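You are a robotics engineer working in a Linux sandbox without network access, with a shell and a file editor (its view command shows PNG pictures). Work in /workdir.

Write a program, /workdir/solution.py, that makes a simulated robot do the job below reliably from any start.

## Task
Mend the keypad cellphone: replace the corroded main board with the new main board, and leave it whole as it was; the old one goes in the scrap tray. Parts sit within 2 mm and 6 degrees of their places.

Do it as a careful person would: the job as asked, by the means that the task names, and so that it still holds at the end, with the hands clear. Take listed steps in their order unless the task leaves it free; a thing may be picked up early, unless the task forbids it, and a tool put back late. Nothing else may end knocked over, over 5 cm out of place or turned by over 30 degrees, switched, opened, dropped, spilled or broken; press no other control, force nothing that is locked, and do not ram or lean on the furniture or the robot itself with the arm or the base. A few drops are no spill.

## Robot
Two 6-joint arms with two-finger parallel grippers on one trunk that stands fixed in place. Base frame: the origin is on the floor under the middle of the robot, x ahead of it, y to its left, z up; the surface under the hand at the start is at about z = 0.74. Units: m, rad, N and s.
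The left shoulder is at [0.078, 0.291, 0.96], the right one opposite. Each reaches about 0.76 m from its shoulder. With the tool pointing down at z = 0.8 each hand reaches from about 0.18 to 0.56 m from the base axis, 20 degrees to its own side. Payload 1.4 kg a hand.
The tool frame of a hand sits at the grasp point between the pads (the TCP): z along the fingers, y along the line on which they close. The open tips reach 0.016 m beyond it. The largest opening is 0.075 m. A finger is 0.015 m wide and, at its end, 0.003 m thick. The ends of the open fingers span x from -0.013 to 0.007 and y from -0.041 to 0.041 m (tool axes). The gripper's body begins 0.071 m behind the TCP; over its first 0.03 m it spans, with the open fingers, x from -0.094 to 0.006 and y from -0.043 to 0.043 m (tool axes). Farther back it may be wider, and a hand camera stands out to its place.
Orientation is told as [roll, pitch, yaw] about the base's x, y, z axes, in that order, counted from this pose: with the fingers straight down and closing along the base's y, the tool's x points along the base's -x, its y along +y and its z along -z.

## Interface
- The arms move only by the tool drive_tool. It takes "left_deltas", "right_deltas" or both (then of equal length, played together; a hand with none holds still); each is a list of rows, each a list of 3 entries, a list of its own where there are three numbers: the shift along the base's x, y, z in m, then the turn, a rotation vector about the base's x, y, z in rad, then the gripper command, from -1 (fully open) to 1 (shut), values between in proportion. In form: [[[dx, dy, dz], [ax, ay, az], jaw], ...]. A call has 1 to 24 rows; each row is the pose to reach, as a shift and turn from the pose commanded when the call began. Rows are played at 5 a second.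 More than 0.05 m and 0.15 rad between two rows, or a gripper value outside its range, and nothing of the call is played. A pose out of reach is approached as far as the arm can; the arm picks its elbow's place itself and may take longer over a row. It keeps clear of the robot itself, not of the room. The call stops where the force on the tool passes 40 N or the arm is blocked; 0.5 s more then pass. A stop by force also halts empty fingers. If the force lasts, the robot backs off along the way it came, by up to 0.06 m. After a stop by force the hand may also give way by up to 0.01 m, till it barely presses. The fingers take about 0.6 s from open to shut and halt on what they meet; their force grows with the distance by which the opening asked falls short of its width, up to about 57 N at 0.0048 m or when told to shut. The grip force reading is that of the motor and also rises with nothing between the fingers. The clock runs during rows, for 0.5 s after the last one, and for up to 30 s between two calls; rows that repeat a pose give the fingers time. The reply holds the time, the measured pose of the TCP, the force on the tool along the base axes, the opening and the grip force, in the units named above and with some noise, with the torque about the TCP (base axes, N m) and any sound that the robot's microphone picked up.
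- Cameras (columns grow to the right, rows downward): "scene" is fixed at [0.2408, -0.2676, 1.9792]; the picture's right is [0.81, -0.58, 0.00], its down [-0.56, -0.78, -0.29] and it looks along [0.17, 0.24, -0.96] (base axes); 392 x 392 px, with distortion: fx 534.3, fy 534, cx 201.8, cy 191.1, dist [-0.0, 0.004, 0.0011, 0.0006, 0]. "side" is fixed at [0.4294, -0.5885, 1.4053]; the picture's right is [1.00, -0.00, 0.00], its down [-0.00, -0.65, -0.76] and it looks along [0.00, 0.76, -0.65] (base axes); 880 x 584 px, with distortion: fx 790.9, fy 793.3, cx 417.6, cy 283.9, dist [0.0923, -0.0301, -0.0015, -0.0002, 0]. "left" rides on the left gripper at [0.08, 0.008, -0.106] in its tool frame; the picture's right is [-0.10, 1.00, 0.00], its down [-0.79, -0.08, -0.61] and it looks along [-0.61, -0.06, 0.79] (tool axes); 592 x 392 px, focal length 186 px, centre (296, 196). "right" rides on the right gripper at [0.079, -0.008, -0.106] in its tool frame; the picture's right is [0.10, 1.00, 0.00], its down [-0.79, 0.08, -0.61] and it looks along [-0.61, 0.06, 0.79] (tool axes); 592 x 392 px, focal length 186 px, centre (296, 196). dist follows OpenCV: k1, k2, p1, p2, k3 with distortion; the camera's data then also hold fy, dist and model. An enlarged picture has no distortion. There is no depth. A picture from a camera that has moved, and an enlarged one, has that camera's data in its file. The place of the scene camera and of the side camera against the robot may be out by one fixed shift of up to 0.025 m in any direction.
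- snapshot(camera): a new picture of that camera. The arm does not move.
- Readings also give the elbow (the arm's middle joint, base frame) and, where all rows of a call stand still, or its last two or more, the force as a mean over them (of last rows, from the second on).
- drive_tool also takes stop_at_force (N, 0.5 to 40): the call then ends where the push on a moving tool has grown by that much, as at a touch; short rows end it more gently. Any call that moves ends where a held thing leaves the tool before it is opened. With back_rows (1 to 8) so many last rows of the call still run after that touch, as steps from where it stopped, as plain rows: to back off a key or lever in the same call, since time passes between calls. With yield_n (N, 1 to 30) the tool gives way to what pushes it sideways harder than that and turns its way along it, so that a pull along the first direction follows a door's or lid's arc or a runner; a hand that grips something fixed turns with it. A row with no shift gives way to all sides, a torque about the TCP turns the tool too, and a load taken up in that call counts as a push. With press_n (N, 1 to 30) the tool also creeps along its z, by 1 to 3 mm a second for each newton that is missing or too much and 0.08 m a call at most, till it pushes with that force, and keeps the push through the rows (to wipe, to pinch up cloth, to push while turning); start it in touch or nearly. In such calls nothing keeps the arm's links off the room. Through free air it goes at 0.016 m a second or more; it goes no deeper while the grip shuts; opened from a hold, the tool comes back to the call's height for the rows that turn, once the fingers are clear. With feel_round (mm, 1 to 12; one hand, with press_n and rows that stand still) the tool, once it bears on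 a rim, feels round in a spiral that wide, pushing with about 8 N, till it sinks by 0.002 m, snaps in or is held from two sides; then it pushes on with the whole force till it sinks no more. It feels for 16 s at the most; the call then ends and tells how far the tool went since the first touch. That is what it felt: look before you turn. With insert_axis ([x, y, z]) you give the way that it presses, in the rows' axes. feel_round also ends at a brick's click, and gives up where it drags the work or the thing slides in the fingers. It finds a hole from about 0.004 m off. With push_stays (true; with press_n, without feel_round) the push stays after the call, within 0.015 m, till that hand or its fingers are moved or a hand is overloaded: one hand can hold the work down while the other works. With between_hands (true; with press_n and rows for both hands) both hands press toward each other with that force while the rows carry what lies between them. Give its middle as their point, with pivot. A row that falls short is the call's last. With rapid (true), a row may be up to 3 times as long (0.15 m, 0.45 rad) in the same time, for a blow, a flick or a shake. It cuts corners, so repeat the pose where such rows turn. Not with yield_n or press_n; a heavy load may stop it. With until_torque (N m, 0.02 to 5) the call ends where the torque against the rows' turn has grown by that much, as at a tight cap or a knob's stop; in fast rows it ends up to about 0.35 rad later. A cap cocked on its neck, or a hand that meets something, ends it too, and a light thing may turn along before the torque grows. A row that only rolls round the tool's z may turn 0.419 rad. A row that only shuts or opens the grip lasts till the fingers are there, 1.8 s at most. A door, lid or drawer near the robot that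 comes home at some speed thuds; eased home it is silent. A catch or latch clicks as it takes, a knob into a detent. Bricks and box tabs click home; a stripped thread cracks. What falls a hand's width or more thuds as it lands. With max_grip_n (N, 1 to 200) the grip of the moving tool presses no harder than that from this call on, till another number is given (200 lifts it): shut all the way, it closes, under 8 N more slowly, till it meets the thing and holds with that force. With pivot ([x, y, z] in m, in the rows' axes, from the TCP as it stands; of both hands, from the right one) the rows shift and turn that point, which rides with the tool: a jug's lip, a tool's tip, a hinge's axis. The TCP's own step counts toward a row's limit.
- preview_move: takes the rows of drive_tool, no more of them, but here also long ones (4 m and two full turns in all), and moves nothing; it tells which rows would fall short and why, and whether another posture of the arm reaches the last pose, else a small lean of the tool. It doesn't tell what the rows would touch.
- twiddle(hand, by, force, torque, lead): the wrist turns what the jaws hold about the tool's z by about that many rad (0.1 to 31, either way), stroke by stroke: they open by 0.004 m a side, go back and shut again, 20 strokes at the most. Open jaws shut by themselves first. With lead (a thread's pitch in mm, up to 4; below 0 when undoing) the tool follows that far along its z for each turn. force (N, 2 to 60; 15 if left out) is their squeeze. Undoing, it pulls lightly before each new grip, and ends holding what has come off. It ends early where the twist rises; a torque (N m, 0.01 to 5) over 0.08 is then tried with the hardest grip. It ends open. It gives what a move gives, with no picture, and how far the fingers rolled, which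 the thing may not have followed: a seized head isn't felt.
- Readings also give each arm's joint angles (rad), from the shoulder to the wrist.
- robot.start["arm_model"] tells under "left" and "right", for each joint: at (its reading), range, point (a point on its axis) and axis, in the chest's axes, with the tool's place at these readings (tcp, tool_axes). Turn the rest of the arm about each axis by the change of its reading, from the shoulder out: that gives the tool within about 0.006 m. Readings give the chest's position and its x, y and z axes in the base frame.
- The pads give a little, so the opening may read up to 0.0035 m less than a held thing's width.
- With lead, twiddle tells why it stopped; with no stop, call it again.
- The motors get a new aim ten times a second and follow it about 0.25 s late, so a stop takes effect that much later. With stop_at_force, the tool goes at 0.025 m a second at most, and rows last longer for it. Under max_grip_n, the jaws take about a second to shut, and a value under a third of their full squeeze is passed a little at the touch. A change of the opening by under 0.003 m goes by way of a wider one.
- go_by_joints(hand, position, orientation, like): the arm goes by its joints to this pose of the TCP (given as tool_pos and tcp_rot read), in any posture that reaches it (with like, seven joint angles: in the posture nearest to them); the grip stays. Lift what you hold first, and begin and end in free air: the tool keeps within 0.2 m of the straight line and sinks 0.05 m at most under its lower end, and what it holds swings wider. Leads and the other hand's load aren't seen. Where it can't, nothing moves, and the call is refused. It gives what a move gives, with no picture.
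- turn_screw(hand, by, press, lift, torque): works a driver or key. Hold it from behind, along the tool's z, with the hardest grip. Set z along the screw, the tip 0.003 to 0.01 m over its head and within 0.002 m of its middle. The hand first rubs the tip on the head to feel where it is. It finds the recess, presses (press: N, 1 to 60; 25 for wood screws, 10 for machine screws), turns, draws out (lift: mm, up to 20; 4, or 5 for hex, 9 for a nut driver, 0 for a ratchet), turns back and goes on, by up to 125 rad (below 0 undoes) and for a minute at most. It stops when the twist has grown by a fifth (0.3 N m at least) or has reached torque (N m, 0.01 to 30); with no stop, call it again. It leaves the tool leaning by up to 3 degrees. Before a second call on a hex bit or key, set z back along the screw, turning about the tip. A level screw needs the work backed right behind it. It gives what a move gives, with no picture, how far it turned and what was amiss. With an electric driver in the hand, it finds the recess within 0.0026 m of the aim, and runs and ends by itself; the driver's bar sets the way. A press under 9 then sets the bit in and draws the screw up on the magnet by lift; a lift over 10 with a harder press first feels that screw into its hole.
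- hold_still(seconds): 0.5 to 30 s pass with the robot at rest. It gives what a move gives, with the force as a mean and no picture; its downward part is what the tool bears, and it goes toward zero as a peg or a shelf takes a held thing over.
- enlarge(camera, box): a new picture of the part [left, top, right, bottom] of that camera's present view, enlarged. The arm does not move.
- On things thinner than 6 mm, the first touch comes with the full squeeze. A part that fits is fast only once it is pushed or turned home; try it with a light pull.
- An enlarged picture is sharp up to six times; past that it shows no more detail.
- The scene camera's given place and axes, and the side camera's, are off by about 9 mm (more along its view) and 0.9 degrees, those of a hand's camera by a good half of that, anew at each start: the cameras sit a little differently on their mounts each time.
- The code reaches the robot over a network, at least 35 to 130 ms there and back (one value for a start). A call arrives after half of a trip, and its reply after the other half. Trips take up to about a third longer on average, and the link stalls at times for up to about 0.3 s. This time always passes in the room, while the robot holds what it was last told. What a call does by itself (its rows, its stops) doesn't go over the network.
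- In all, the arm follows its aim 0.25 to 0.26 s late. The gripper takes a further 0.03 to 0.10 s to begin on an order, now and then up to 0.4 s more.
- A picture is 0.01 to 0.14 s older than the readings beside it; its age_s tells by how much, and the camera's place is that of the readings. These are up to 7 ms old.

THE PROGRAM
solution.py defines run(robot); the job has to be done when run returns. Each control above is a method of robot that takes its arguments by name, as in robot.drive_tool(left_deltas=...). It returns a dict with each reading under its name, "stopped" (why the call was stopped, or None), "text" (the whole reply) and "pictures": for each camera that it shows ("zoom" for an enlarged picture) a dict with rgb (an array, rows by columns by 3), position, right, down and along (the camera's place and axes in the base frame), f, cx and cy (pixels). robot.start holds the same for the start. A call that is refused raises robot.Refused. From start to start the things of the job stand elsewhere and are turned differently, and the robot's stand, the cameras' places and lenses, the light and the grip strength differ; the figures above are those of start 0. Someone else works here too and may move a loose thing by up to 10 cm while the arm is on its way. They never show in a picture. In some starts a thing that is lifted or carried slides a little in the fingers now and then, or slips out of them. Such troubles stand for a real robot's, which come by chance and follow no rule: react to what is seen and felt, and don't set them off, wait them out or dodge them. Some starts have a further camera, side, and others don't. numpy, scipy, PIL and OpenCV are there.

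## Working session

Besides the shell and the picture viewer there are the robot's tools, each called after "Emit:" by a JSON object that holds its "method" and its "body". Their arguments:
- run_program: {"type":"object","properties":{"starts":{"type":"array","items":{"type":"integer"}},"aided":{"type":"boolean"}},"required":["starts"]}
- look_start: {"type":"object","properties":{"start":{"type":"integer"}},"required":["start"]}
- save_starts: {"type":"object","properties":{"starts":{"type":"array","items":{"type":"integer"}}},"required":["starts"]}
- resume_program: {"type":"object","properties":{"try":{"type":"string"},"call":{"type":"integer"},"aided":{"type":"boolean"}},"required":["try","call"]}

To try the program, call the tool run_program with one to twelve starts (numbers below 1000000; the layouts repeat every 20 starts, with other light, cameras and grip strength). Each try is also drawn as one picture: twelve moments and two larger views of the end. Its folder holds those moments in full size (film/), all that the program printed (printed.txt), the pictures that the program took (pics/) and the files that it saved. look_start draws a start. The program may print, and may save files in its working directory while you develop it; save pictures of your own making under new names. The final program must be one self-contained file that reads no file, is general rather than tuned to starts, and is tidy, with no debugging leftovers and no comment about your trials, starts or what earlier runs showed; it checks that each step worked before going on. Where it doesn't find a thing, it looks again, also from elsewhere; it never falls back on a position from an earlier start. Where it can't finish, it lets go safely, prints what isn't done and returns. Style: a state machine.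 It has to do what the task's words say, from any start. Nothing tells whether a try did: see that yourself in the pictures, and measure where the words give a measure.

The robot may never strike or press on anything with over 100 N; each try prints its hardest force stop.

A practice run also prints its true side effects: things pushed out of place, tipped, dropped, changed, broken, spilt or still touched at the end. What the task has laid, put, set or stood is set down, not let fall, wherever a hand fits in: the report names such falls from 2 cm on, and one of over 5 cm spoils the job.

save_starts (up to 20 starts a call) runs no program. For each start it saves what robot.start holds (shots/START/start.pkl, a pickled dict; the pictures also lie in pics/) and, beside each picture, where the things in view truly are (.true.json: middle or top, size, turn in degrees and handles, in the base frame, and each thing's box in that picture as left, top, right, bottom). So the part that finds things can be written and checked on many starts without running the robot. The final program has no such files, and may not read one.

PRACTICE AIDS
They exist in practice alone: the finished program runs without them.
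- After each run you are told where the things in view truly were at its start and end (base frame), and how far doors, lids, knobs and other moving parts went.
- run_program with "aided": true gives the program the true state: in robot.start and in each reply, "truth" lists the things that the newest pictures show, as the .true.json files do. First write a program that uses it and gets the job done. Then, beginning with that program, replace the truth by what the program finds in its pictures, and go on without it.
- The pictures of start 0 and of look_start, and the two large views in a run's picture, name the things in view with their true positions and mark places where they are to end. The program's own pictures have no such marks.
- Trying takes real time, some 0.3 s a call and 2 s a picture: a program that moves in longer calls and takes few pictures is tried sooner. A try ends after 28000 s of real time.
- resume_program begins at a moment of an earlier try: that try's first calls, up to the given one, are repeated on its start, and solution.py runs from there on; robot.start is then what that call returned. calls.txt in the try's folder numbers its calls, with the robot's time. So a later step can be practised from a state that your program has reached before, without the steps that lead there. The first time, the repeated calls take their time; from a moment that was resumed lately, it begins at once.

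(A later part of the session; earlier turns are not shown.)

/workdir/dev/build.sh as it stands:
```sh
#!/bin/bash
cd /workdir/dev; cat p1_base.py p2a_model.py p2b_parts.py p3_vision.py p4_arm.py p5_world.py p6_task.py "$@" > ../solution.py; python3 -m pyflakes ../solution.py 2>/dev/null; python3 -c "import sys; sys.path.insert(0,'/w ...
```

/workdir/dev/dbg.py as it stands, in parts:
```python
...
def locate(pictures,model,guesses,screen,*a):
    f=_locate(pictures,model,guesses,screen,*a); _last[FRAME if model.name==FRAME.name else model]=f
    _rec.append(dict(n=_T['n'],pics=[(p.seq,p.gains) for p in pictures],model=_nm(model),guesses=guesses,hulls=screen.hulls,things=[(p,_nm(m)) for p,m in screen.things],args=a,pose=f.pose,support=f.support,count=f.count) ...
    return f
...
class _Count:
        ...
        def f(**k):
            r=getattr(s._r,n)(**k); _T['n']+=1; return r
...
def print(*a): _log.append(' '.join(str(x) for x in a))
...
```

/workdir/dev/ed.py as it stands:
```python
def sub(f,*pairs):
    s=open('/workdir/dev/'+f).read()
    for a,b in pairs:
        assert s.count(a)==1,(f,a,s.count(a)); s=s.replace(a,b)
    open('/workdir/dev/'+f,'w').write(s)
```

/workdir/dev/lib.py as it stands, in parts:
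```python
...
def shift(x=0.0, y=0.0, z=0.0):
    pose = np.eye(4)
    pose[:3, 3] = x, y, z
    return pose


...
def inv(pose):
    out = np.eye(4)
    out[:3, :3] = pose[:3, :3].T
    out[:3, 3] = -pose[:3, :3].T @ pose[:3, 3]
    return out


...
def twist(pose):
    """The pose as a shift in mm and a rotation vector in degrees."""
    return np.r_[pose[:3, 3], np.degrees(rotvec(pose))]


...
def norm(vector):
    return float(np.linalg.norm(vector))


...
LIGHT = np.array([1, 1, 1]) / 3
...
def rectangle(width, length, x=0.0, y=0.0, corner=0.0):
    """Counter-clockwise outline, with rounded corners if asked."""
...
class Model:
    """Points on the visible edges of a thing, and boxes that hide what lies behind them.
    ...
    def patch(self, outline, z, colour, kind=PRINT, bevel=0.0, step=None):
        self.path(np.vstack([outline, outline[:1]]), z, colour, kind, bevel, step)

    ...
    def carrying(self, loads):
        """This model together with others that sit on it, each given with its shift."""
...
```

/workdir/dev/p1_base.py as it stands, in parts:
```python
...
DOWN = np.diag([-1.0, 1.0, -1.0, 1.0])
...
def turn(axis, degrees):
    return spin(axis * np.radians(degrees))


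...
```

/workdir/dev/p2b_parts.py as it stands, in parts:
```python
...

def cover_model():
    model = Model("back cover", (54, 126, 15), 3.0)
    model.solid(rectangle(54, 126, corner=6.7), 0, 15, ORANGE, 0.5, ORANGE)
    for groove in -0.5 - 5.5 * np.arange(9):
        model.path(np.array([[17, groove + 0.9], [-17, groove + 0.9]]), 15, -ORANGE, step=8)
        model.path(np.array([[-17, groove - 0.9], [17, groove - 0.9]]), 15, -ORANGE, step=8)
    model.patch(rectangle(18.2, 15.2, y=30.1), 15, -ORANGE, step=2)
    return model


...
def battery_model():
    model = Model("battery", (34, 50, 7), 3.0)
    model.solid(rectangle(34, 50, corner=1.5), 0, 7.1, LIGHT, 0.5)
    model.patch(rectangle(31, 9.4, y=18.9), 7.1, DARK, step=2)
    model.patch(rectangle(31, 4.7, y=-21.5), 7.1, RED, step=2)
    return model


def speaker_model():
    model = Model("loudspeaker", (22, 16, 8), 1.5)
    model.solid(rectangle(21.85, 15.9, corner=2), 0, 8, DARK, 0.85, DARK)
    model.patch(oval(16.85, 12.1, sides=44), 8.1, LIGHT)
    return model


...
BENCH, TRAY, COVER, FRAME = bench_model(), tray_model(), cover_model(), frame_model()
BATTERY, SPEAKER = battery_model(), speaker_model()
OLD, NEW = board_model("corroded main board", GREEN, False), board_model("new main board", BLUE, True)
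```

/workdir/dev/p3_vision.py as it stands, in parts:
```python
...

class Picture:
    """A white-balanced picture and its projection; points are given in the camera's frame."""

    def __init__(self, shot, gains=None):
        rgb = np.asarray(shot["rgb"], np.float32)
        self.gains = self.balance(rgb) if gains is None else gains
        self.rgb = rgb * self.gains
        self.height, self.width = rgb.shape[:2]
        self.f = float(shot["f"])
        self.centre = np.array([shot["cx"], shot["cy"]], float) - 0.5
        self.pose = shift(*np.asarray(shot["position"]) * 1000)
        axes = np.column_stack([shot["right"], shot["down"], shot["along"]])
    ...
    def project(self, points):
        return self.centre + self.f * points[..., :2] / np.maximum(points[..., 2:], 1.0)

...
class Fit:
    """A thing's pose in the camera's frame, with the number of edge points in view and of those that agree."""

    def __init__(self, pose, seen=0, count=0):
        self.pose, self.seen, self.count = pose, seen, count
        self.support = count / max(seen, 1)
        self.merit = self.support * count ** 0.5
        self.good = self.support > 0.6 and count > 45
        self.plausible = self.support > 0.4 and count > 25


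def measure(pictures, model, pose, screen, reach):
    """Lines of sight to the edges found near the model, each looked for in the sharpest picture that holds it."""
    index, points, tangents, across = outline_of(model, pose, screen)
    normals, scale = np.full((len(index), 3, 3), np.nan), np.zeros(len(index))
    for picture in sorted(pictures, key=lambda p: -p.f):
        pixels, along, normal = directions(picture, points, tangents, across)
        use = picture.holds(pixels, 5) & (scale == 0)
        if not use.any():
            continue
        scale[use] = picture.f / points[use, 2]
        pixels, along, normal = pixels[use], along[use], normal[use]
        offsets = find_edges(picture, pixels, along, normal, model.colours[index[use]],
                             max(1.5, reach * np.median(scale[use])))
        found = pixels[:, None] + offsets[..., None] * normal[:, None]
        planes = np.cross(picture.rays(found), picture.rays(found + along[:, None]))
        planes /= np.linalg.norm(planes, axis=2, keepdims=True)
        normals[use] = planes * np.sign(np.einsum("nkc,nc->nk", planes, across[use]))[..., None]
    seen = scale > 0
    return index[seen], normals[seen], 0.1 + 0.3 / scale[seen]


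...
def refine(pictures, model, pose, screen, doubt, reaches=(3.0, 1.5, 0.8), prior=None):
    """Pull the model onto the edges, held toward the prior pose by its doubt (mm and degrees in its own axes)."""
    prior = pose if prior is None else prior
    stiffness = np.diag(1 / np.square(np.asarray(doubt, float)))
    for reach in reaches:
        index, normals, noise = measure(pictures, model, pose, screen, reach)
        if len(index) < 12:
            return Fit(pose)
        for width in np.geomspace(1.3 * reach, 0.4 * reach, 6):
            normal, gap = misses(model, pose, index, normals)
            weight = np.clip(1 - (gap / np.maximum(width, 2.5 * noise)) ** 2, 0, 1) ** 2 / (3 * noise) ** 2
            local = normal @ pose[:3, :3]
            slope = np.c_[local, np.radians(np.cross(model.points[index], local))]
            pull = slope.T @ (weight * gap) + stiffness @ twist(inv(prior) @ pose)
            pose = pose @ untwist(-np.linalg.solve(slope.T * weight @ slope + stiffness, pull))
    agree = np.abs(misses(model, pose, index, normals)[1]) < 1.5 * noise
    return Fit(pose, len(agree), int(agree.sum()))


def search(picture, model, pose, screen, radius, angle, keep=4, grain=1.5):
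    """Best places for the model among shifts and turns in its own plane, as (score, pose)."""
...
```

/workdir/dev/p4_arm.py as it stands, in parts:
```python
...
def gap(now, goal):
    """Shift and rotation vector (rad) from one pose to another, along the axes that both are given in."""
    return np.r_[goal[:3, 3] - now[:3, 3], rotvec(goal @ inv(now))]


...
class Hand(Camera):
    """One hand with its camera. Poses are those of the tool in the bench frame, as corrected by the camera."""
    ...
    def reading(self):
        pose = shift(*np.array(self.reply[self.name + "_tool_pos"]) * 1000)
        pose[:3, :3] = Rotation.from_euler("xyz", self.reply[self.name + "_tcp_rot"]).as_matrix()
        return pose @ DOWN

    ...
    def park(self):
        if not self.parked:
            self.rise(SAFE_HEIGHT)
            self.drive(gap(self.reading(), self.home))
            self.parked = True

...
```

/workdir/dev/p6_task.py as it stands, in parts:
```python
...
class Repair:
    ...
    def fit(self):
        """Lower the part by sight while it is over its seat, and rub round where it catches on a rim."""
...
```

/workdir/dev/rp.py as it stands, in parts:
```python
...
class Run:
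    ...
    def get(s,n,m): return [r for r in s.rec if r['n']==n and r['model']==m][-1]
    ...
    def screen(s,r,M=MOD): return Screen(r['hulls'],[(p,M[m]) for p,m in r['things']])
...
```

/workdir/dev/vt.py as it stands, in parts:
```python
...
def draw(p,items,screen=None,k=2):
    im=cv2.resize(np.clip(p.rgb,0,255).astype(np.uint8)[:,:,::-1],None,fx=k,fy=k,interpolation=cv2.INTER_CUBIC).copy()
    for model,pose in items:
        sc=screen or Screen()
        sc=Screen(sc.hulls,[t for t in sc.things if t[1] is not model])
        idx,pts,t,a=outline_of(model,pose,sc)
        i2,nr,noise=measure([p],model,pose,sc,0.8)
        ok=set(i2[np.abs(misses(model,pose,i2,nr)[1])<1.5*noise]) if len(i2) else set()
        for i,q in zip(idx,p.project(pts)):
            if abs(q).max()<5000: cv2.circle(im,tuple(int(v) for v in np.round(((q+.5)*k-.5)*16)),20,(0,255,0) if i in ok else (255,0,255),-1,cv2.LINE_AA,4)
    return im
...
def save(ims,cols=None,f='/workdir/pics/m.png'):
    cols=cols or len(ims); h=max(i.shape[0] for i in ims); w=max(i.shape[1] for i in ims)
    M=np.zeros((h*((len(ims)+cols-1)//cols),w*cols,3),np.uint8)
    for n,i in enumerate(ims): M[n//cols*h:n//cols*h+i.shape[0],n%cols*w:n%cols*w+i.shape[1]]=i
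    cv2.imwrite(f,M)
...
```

View /workdir/pics/m2.png

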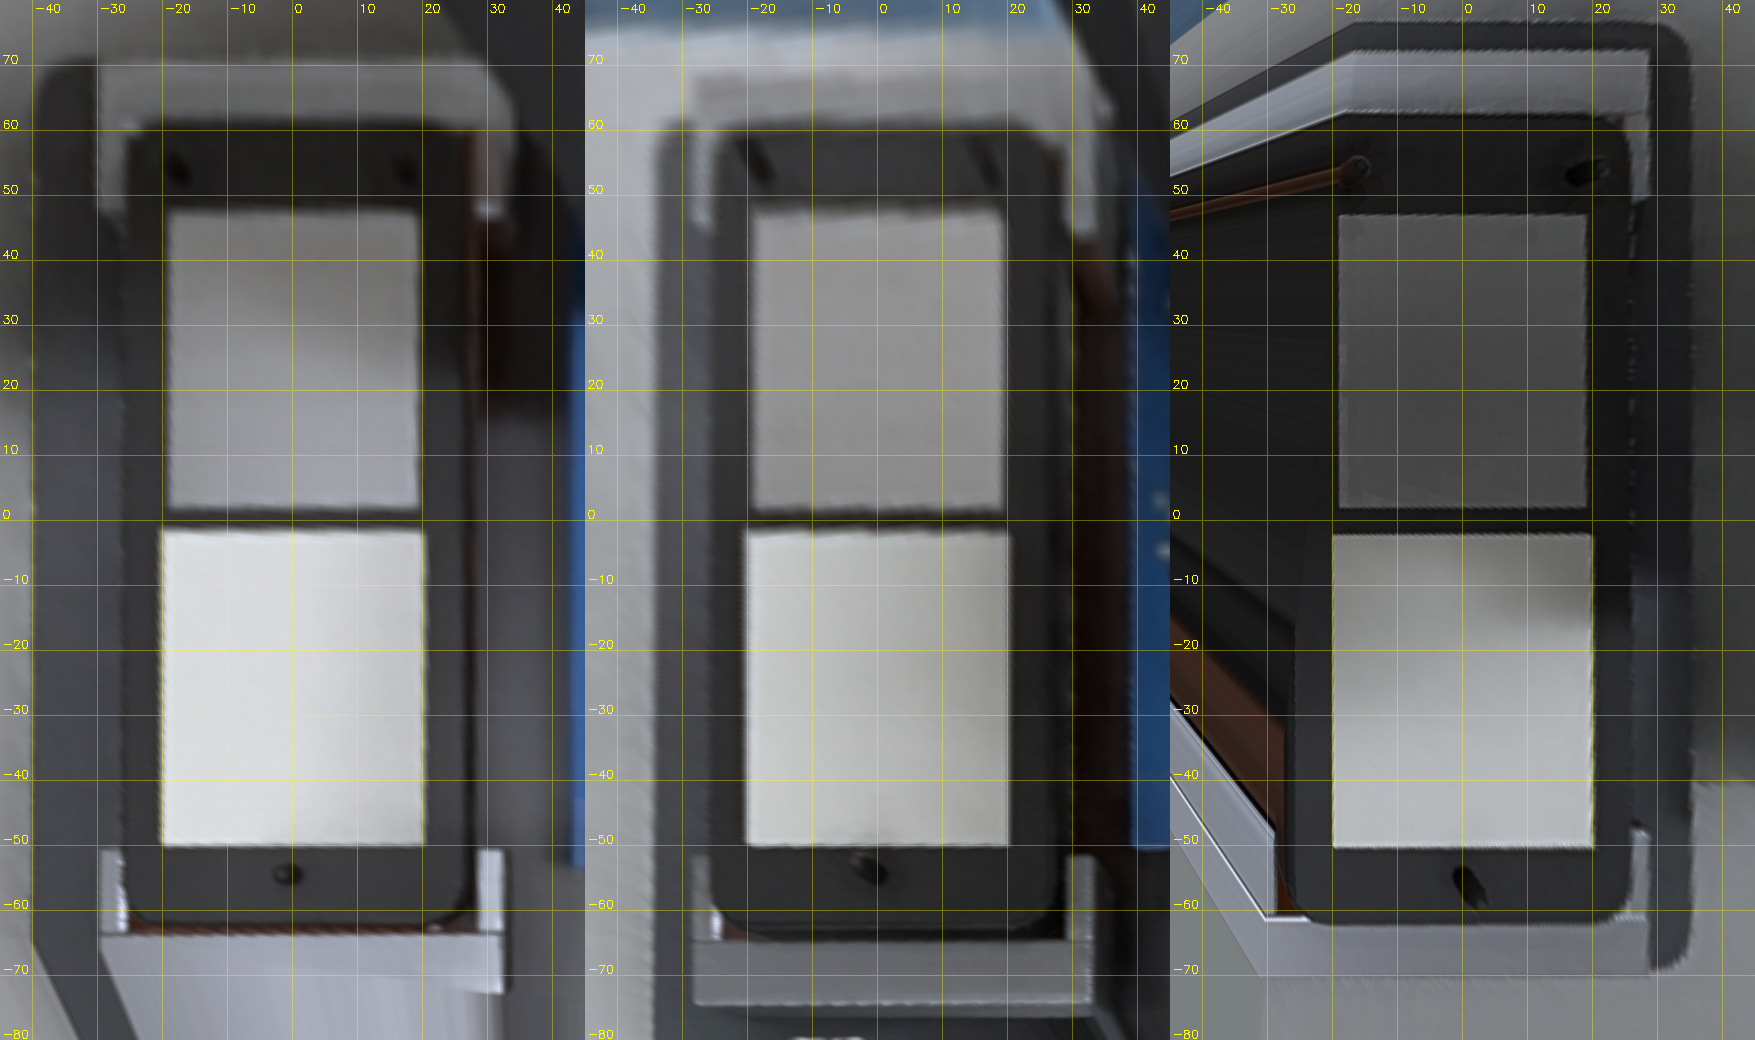

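View /workdir/pics/m.png

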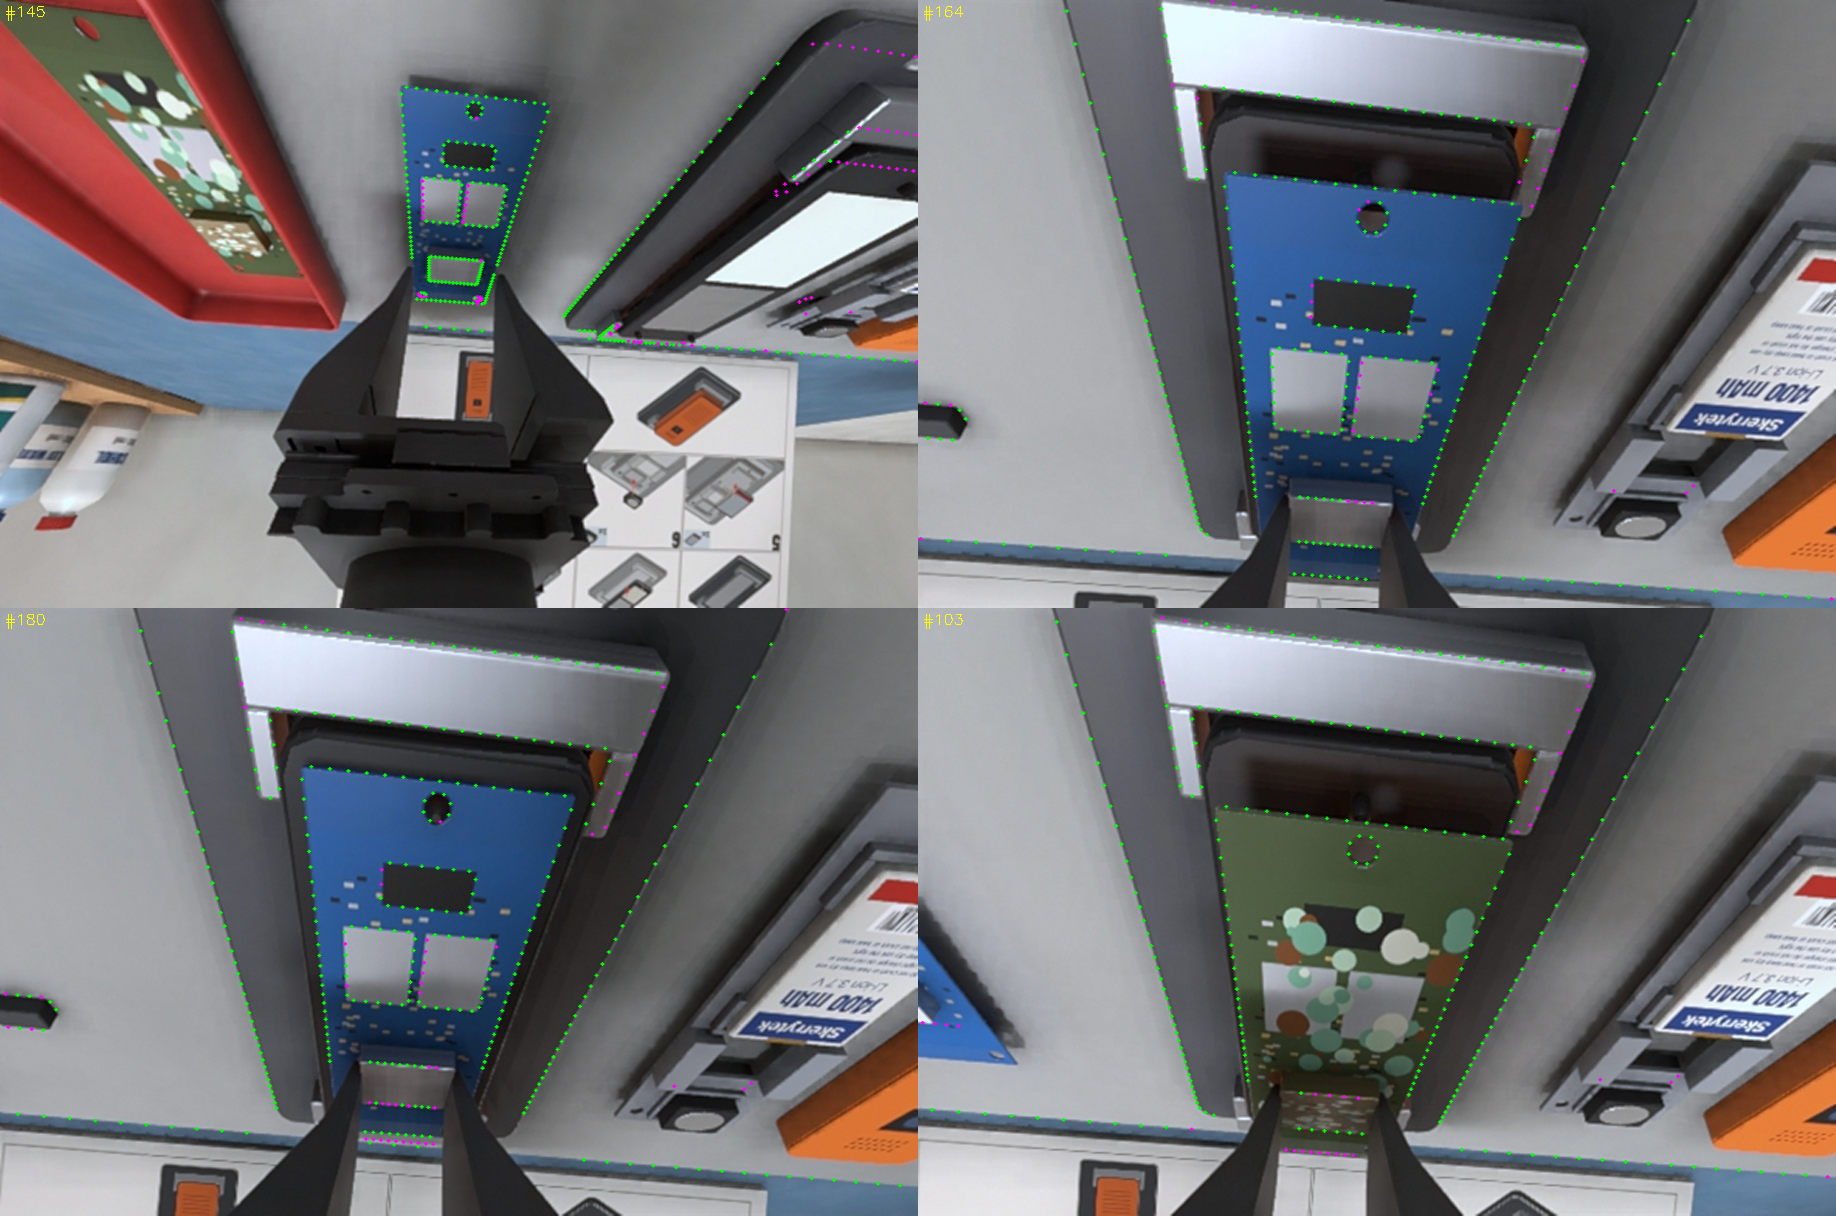

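```bash
cd /workdir/dev; mkdir -p v2; cp p*.py dbg.py v2/; python3 - <<'EOF'
from ed import sub
sub('p2b_parts.py',('''def cover_model():''','''def shell_model():
    """What shows of the front shell while it is empty."""
    model = Model("front shell", (54, 126, 24), 3.0)
    model.patch(rectangle(38, 45, y=24.5), 24.1, LIGHT)
    model.patch(rectangle(40, 48, y=-26), 24.1, LIGHT)
    return model


def cover_model():'''),
('''BATTERY, SPEAKER = battery_model(), speaker_model()''','''SHELL, BATTERY, SPEAKER = shell_model(), battery_model(), speaker_model()'''))
sub('p3_vision.py',('''    """A thing's pose in the camera's frame, with the number of edge points in view and of those that agree."""

    def __init__(self, pose, seen=0, count=0):
        self.pose, self.seen, self.count = pose, seen, count
        self.support = count / max(seen, 1)
''','''    """A thing's pose in the camera's frame, with the number of edge points in view and the share that agrees."""

    def __init__(self, pose, seen=0, support=0.0):
        self.pose, self.seen, self.support = pose, seen, support
        self.count = count = round(seen * support)
'''),
('''    normals, scale = np.full((len(index), 3, 3), np.nan), np.zeros(len(index))
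''','''    normals, (scale, lengths) = np.full((len(index), 3, 3), np.nan), np.zeros((2, len(index)))
'''),
('''        scale[use] = picture.f / points[use, 2]
''','''        scale[use] = picture.f / points[use, 2]
        lengths[use] = np.linalg.norm(picture.project(points + tangents) - pixels, axis=1)[use] ** POW
'''),
('''0.1 + 0.3 / scale[seen]
''','''0.1 + 0.3 / scale[seen], lengths[seen]
'''),
('''        index, normals, noise = measure(''','''        index, normals, noise, lengths = measure('''),
('''    return Fit(pose, len(agree), int(agree.sum()))''','''    return Fit(pose, len(agree), np.average(agree, weights=lengths))'''),
('''class Picture:''','''POW = 1


class Picture:'''))
sub('vt.py',('i2,nr,noise=measure','i2,nr,noise,_=measure'))
EOF
cat > y9.py <<'EOF'
# registration test: lying NEW on rests / lying frame => scatter of its bench pose
import vt,rp,sys
from rp import *
BS=BENCH.carrying([(SHELL,np.zeros(3))])
def empty(r):
    g=inv(r['guesses'][0])
    return not any(m in('old','new','frame','bare','cover') and norm((g@p)[:2,3])<45 and (g@p)[2,3]<28 for p,m in r['things'])
def reg(R,r,shell):
    M=BS if shell and empty(r) else BENCH
    pics,sc=R.pics(r),R.screen(r); fit=Fit(r['guesses'][0]); view=r['guesses'][0]; a=r['args']; radius=a[1]-4
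    for lifts in ([0],[-1,1,-2,2]):
        if fit.support<.78:
            o=locate(pics,M,[view@shift(z=l*(2.5+radius/6)) for l in lifts],sc,*a); fit=o if o.merit>fit.merit+.3 else fit
    return fit
for run,ns in (('019_start23',[140,145,149,153]),('019_start25',[132,138,141,145,149]),('019_start22',[142,147,153,159,162,168,171,175]),('019_start26',[151,156]),('019_start22',[185,191,193,197,199,203,207,215,221,229,237])):
    R=Run(run)
    for n in ns:
        r=[x for x in R.rec if x['n']==n and x['model']=='bench'][0]; q=R.get(n,'new'); out=''
        for pw,sh in ((0,0),(0,1),(1,0),(1,1),(.6,1)):
            vt.POW=pw; f=reg(R,r,sh); t=twist(inv(f.pose)@q['pose'])
            out+=f' | {f.support:.2f} {t[0]:5.1f} {t[1]:4.1f} {t[2]:4.1f}'
        print(run[-2:],n,out)
EOF
time python3 y9.py
```

```text
23 140  | 0.64 138.1  0.8  9.1 | 0.66 136.1  0.7  7.2 | 0.66 138.1  0.8  9.1 | 0.63 136.1  0.7  7.2 | 0.64 136.1  0.7  7.2
23 145  | 0.66 139.5 -7.5 11.2 | 0.76 137.3  0.9  9.5 | 0.73 139.0  0.2 10.0 | 0.81 137.3  0.9  9.5 | 0.80 137.3  0.9  9.5
23 149  | 0.75 138.2 -4.8  9.7 | 0.77 137.5  0.4  9.6 | 0.71 138.2 -4.8  9.7 | 0.81 137.5  0.4  9.6 | 0.80 137.5  0.4  9.6
23 153  | 0.78 137.4 -3.8  9.0 | 0.79 137.6  1.2  9.8 | 0.81 138.2  1.3  9.9 | 0.83 137.6  1.2  9.8 | 0.82 137.6  1.2  9.8
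25 132  | 0.78 135.7  0.9  6.6 | 0.76 135.6  0.9  6.5 | 0.79 136.2  0.7  8.3 | 0.76 136.0  0.6  8.1 | 0.76 135.6  0.9  6.5
25 138  | 0.66 136.4  0.9  8.5 | 0.74 136.8 -0.7  9.7 | 0.70 136.4  0.9  8.5 | 0.77 136.8 -0.7  9.7 | 0.76 136.8 -0.7  9.7
25 141  | 0.68 136.8 -0.6  9.6 | 0.76 136.9 -0.6  9.9 | 0.74 136.8 -0.6  9.6 | 0.79 136.9 -0.6  9.9 | 0.78 136.9 -0.6  9.9
25 145  | 0.61 136.5 -2.0  8.7 | 0.77 136.7 -0.8  9.0 | 0.64 136.5 -2.0  8.7 | 0.80 136.7 -0.8  9.0 | 0.79 136.7 -0.8  9.0
25 149  | 0.66 138.0 -2.1  9.1 | 0.74 138.6 -0.8 10.9 | 0.68 138.0 -2.1  9.1 | 0.78 138.6 -0.8 10.9 | 0.77 138.6 -0.8 10.9
22 142  | 0.80 136.8  0.3  8.9 | 0.80 136.8  0.3  8.9 | 0.79 136.8  0.3  8.9 | 0.79 136.8  0.3  8.9 | 0.79 136.8  0.3  8.9
22 147  | 0.89 136.1  0.2  7.8 | 0.89 136.1  0.2  7.8 | 0.89 136.1  0.2  7.8 | 0.89 136.1  0.2  7.8 | 0.89 136.1  0.2  7.8
22 153  | 0.83 136.2 -0.4  7.1 | 0.81 137.9  5.9  5.3 | 0.80 136.2 -0.4  7.1 | 0.81 136.3  0.1  7.0 | 0.82 136.3  0.1  7.0
22 159  | 0.86 136.5 -0.2  6.0 | 0.86 136.5 -0.2  6.0 | 0.81 136.5 -0.2  6.0 | 0.81 136.5 -0.2  6.0 | 0.83 136.5 -0.2  6.0
22 162  | 0.81 136.7  0.4  5.6 | 0.81 136.7  0.4  5.6 | 0.80 137.7  4.3  4.4 | 0.80 137.7  4.3  4.4 | 0.81 137.7  4.3  4.4
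22 168  | 0.80 136.9  0.5  5.6 | 0.80 136.9  0.5  5.6 | 0.83 138.7  3.4  1.2 | 0.81 134.7 -2.8 11.0 | 0.83 134.7 -2.8 11.0
22 171  | 0.86 137.9  3.3  4.3 | 0.86 137.9  3.3  4.3 | 0.83 137.9  3.3  4.3 | 0.83 137.9  3.3  4.3 | 0.84 137.9  3.3  4.3
22 175  | 0.88 138.8  3.1  4.1 | 0.88 138.8  3.1  4.1 | 0.85 138.8  3.1  4.1 | 0.85 138.8  3.1  4.1 | 0.86 138.8  3.1  4.1
26 151  | 0.52 139.0 -4.2 10.0 | 0.61 137.7 -0.0 10.3 | 0.59 136.4 -0.1  5.3 | 0.65 137.7 -0.0 10.3 | 0.64 137.7 -0.0 10.3
26 156  | 0.57 139.0 -1.2  9.2 | 0.57 136.5  0.5  7.3 | 0.66 139.0 -1.2  9.2 | 0.60 136.5  0.5  7.3 | 0.59 136.5  0.5  7.3
22 185  | 0.73   1.0 -0.4 40.9 | 0.77   0.9 -0.1 41.4 | 0.71   1.0 -0.4 40.9 | 0.71   1.4 -0.1 41.0 | 0.72   1.4 -0.1 41.0
22 191  | 0.75   0.6  1.7 36.3 | 0.77   0.5  1.8 36.7 | 0.73   0.6  1.7 36.3 | 0.73   0.5  1.8 36.7 | 0.74   0.5  1.8 36.7
22 193  | 0.76  -5.4 -0.3 35.4 | 0.76  -4.1  0.4 33.6 | 0.73  -5.4 -0.3 35.4 | 0.75  -4.1  0.4 33.6 | 0.75  -4.1  0.4 33.6
22 197  | 0.76  -0.1  0.1 33.0 | 0.71   0.8  1.0 31.5 | 0.75  -0.1  0.1 33.0 | 0.71   0.8  1.0 31.5 | 0.71   0.8  1.0 31.5
22 199  | 0.69   2.4  1.7 29.0 | 0.71   1.3  1.2 30.8 | 0.72   0.0 -0.0 32.6 | 0.71   1.3  1.2 30.8 | 0.71   1.3  1.2 30.8
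22 203  | 0.75   0.6 -0.1 32.3 | 0.71   1.6  0.9 30.8 | 0.75   0.6 -0.1 32.3 | 0.72   1.6  0.9 30.8 | 0.71   1.6  0.9 30.8
22 207  | 0.71   1.3  0.5 31.2 | 0.71   1.7  0.8 30.5 | 0.70   1.3  0.5 31.2 | 0.71   1.7  0.8 30.5 | 0.71   1.7  0.8 30.5
22 215  | 0.70   3.2  1.5 28.6 | 0.72   2.0  0.9 30.5 | 0.71   1.1  0.1 31.6 | 0.72   2.0  0.9 30.5 | 0.72   2.0  0.9 30.5
22 221  | 0.78   0.9 -0.2 32.3 | 0.72   2.2  1.0 30.5 | 0.76   0.9 -0.2 32.3 | 0.72   2.2  1.0 30.5 | 0.72   2.2  1.0 30.5
22 229  | 0.78   1.0  0.0 32.3 | 0.72   2.2  1.0 30.5 | 0.76   1.0  0.0 32.3 | 0.72   2.2  1.0 30.5 | 0.72   2.2  1.0 30.5
22 237  | 0.74   1.3  0.4 32.1 | 0.72   2.5  1.4 30.4 | 0.75   1.1  0.3 32.4 | 0.71   2.7  1.4 30.0 | 0.71   2.7  1.4 30.0
real	3m4.866s
user	3m0.456s
sys	0m5.982s
```

```bash
cd /workdir/dev; cat > y10.py <<'EOF'
import vt,rp,sys
src=open('y9.py').read().split('for run,ns')[0]; exec(src)
ims=[]
for run,n in (('019_start22',221),('019_start22',168)):
    R=Run(run); r=[x for x in R.rec if x['n']==n and x['model']=='bench'][0]; f=reg(R,r,1)
    p=sorted(R.pics(r),key=lambda p:-p.f*(1 if n==221 else -1))[0]; ims.append(draw(p,[(BS,f.pose)],R.screen(r),3.0)[60:900 if n==221 else 760])
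save(ims,1)
EOF
python3 y10.py
```

```text
(no output)
```

View /workdir/pics/m.png

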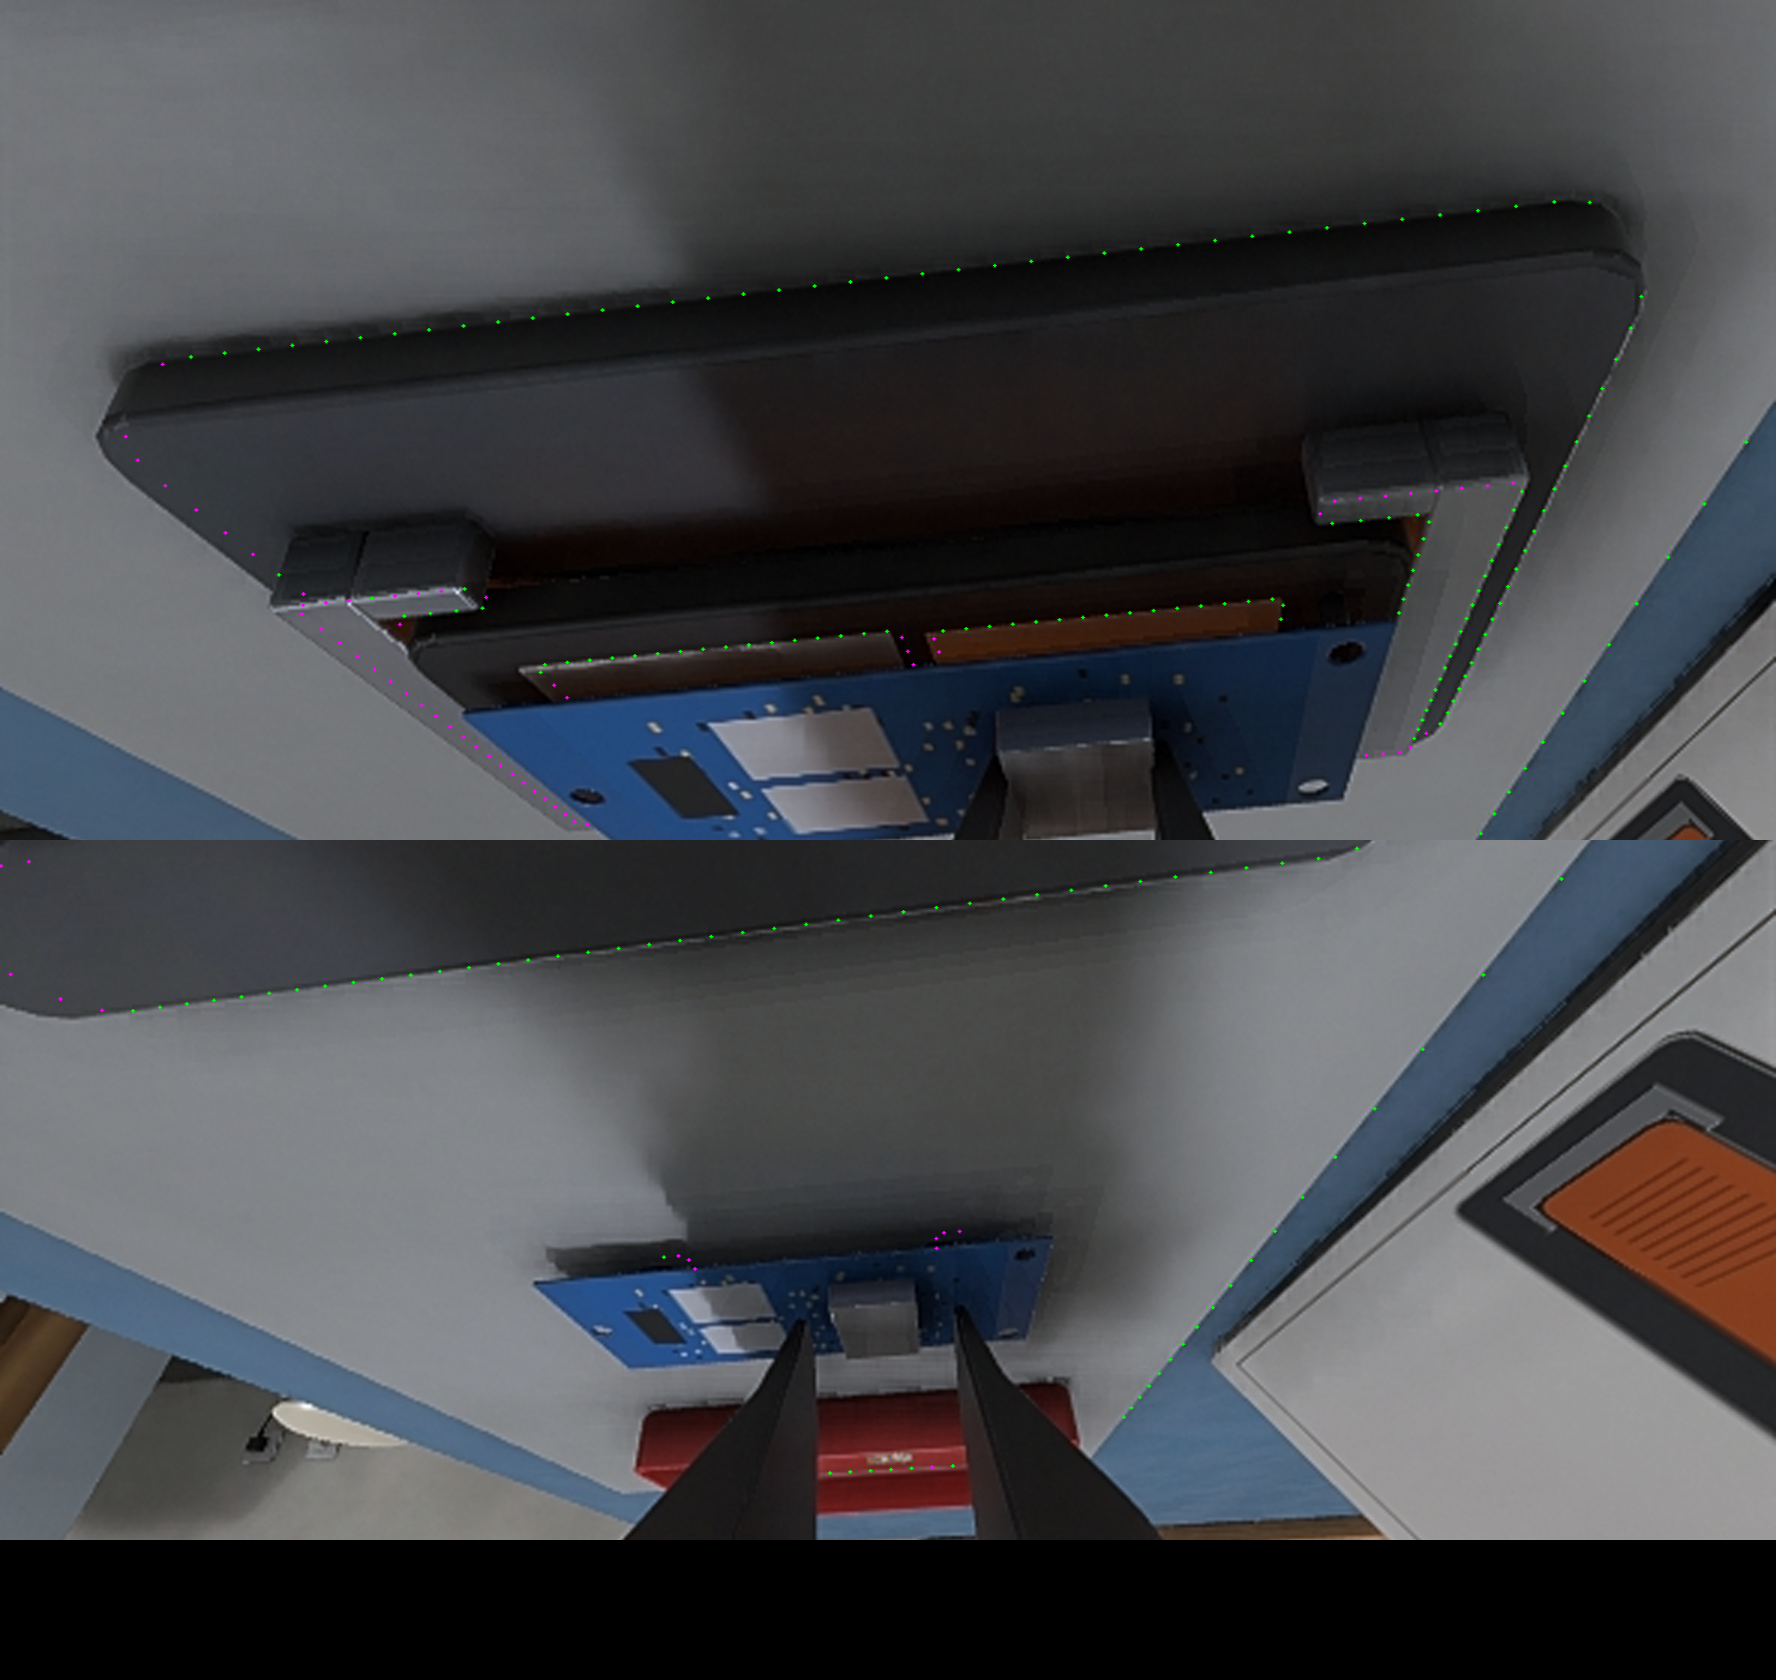

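```bash
cd /workdir/dev; cat > x4.py <<'EOF'


def run(robot):
    L,R=Hand(robot,'left'),Hand(robot,'right')
    for h in (L,R): h.park()
    import re
    for h,ys in ((L,(60,160,230,300,380)),(R,(-60,-200))):
      for yaw,pitch in ((45,0),(-45,0),(45,25),(100,0)):
        out=[]
        for y in ys:
            rows=[]; xs=[330]+list(range(300,60,-12))
            for x in xs:
                c=gap(h.reading(),shift(x,y,770)@turn(Z,yaw)@turn(Y,-pitch)@DOWN); rows.append([(c[:3]/1000).tolist(),c[3:].tolist(),-1])
            t=robot.preview_move(**{h.name+'_deltas':rows})['text']
            if y==230 and yaw==45 and pitch==0: print(t[:700])
            m=re.search(r'rows? (\d+)',t); w=re.search(r'row \d+: ([a-z0-9 ]{5,22})',t)
            out.append(f"{y}:{xs[int(m.group(1))-1] if m else '-'}{'B' if 'body' in t[:400] else w.group(1)[:8] if w else ''}")
        print(h.name,yaw,pitch,*out)
EOF
cat p1_base.py p2a_model.py p2b_parts.py p3_vision.py p4_arm.py x4.py > ../solution.py
```

```text
(no output)
```

Emit:
{"method": "run_program", "body": {"starts": [5], "aided": true}}

```text
start 5: the program ran to its end; ended at 9 s after 30 calls; force stops 0; side effects: none; picture: runs/023_start5/film.png
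truly, at the start (base frame, m): new main board middle [0.457, 0.055, 0.76], turned -45.0 degrees; front shell middle [0.361, 0.151, 0.771], turned -45.0 degrees; orange back cover middle [0.361, 0.151, 0.78], turned -45.0 degrees; scrap top [0.542, -0.029, 0.752], turned -45.0 degrees; repair board middle [0.347, 0.137, 0.748], turned -45.0 degrees; phone holder middle [0.361, 0.151, 0.758], turned -45.0 degrees; repair leaflet middle [0.512, 0.332, 0.873], turned -45.0 degrees; scrap tray middle [0.542, -0.029, 0.76], turned -45.0 degrees
truly, at the end (base frame, m): new main board middle [0.457, 0.055, 0.76], turned -45.0 degrees; front shell middle [0.361, 0.151, 0.771], turned -45.0 degrees; orange back cover middle [0.361, 0.151, 0.78], turned -45.0 degrees; scrap top [0.542, -0.029, 0.752], turned -45.0 degrees; repair leaflet middle [0.512, 0.332, 0.873], turned -45.0 degrees; phone holder middle [0.361, 0.151, 0.758], turned -45.0 degrees; repair board middle [0.347, 0.137, 0.748], turned -45.0 degrees
left hand would fall short: row 10, 11, 12, 13, 14, 15, 16, 17, 18, 19, 20, 21 (row 10: the arm would meet the robot's body; short by 0.008 m and 0.0 rad; no clear posture reaches the last pose from here)
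left 45 0 60:204B 160:204B 230:204B 300:204B 380:204B
left -45 0 60:204B 160:204B 230:204B 300:204B 380:204B
left 45 25 60:276B 160:276B 230:276B 300:276B 380:276B
left 100 0 60:330joint 6  160:330joint 6  230:228B 300:228B 380:228B
right 45 0 -60:204B -200:204B
right -45 0 -60:204B -200:204B
right 45 25 -60:264B -200:264B
right 100 0 -60:240B -200:240B
```

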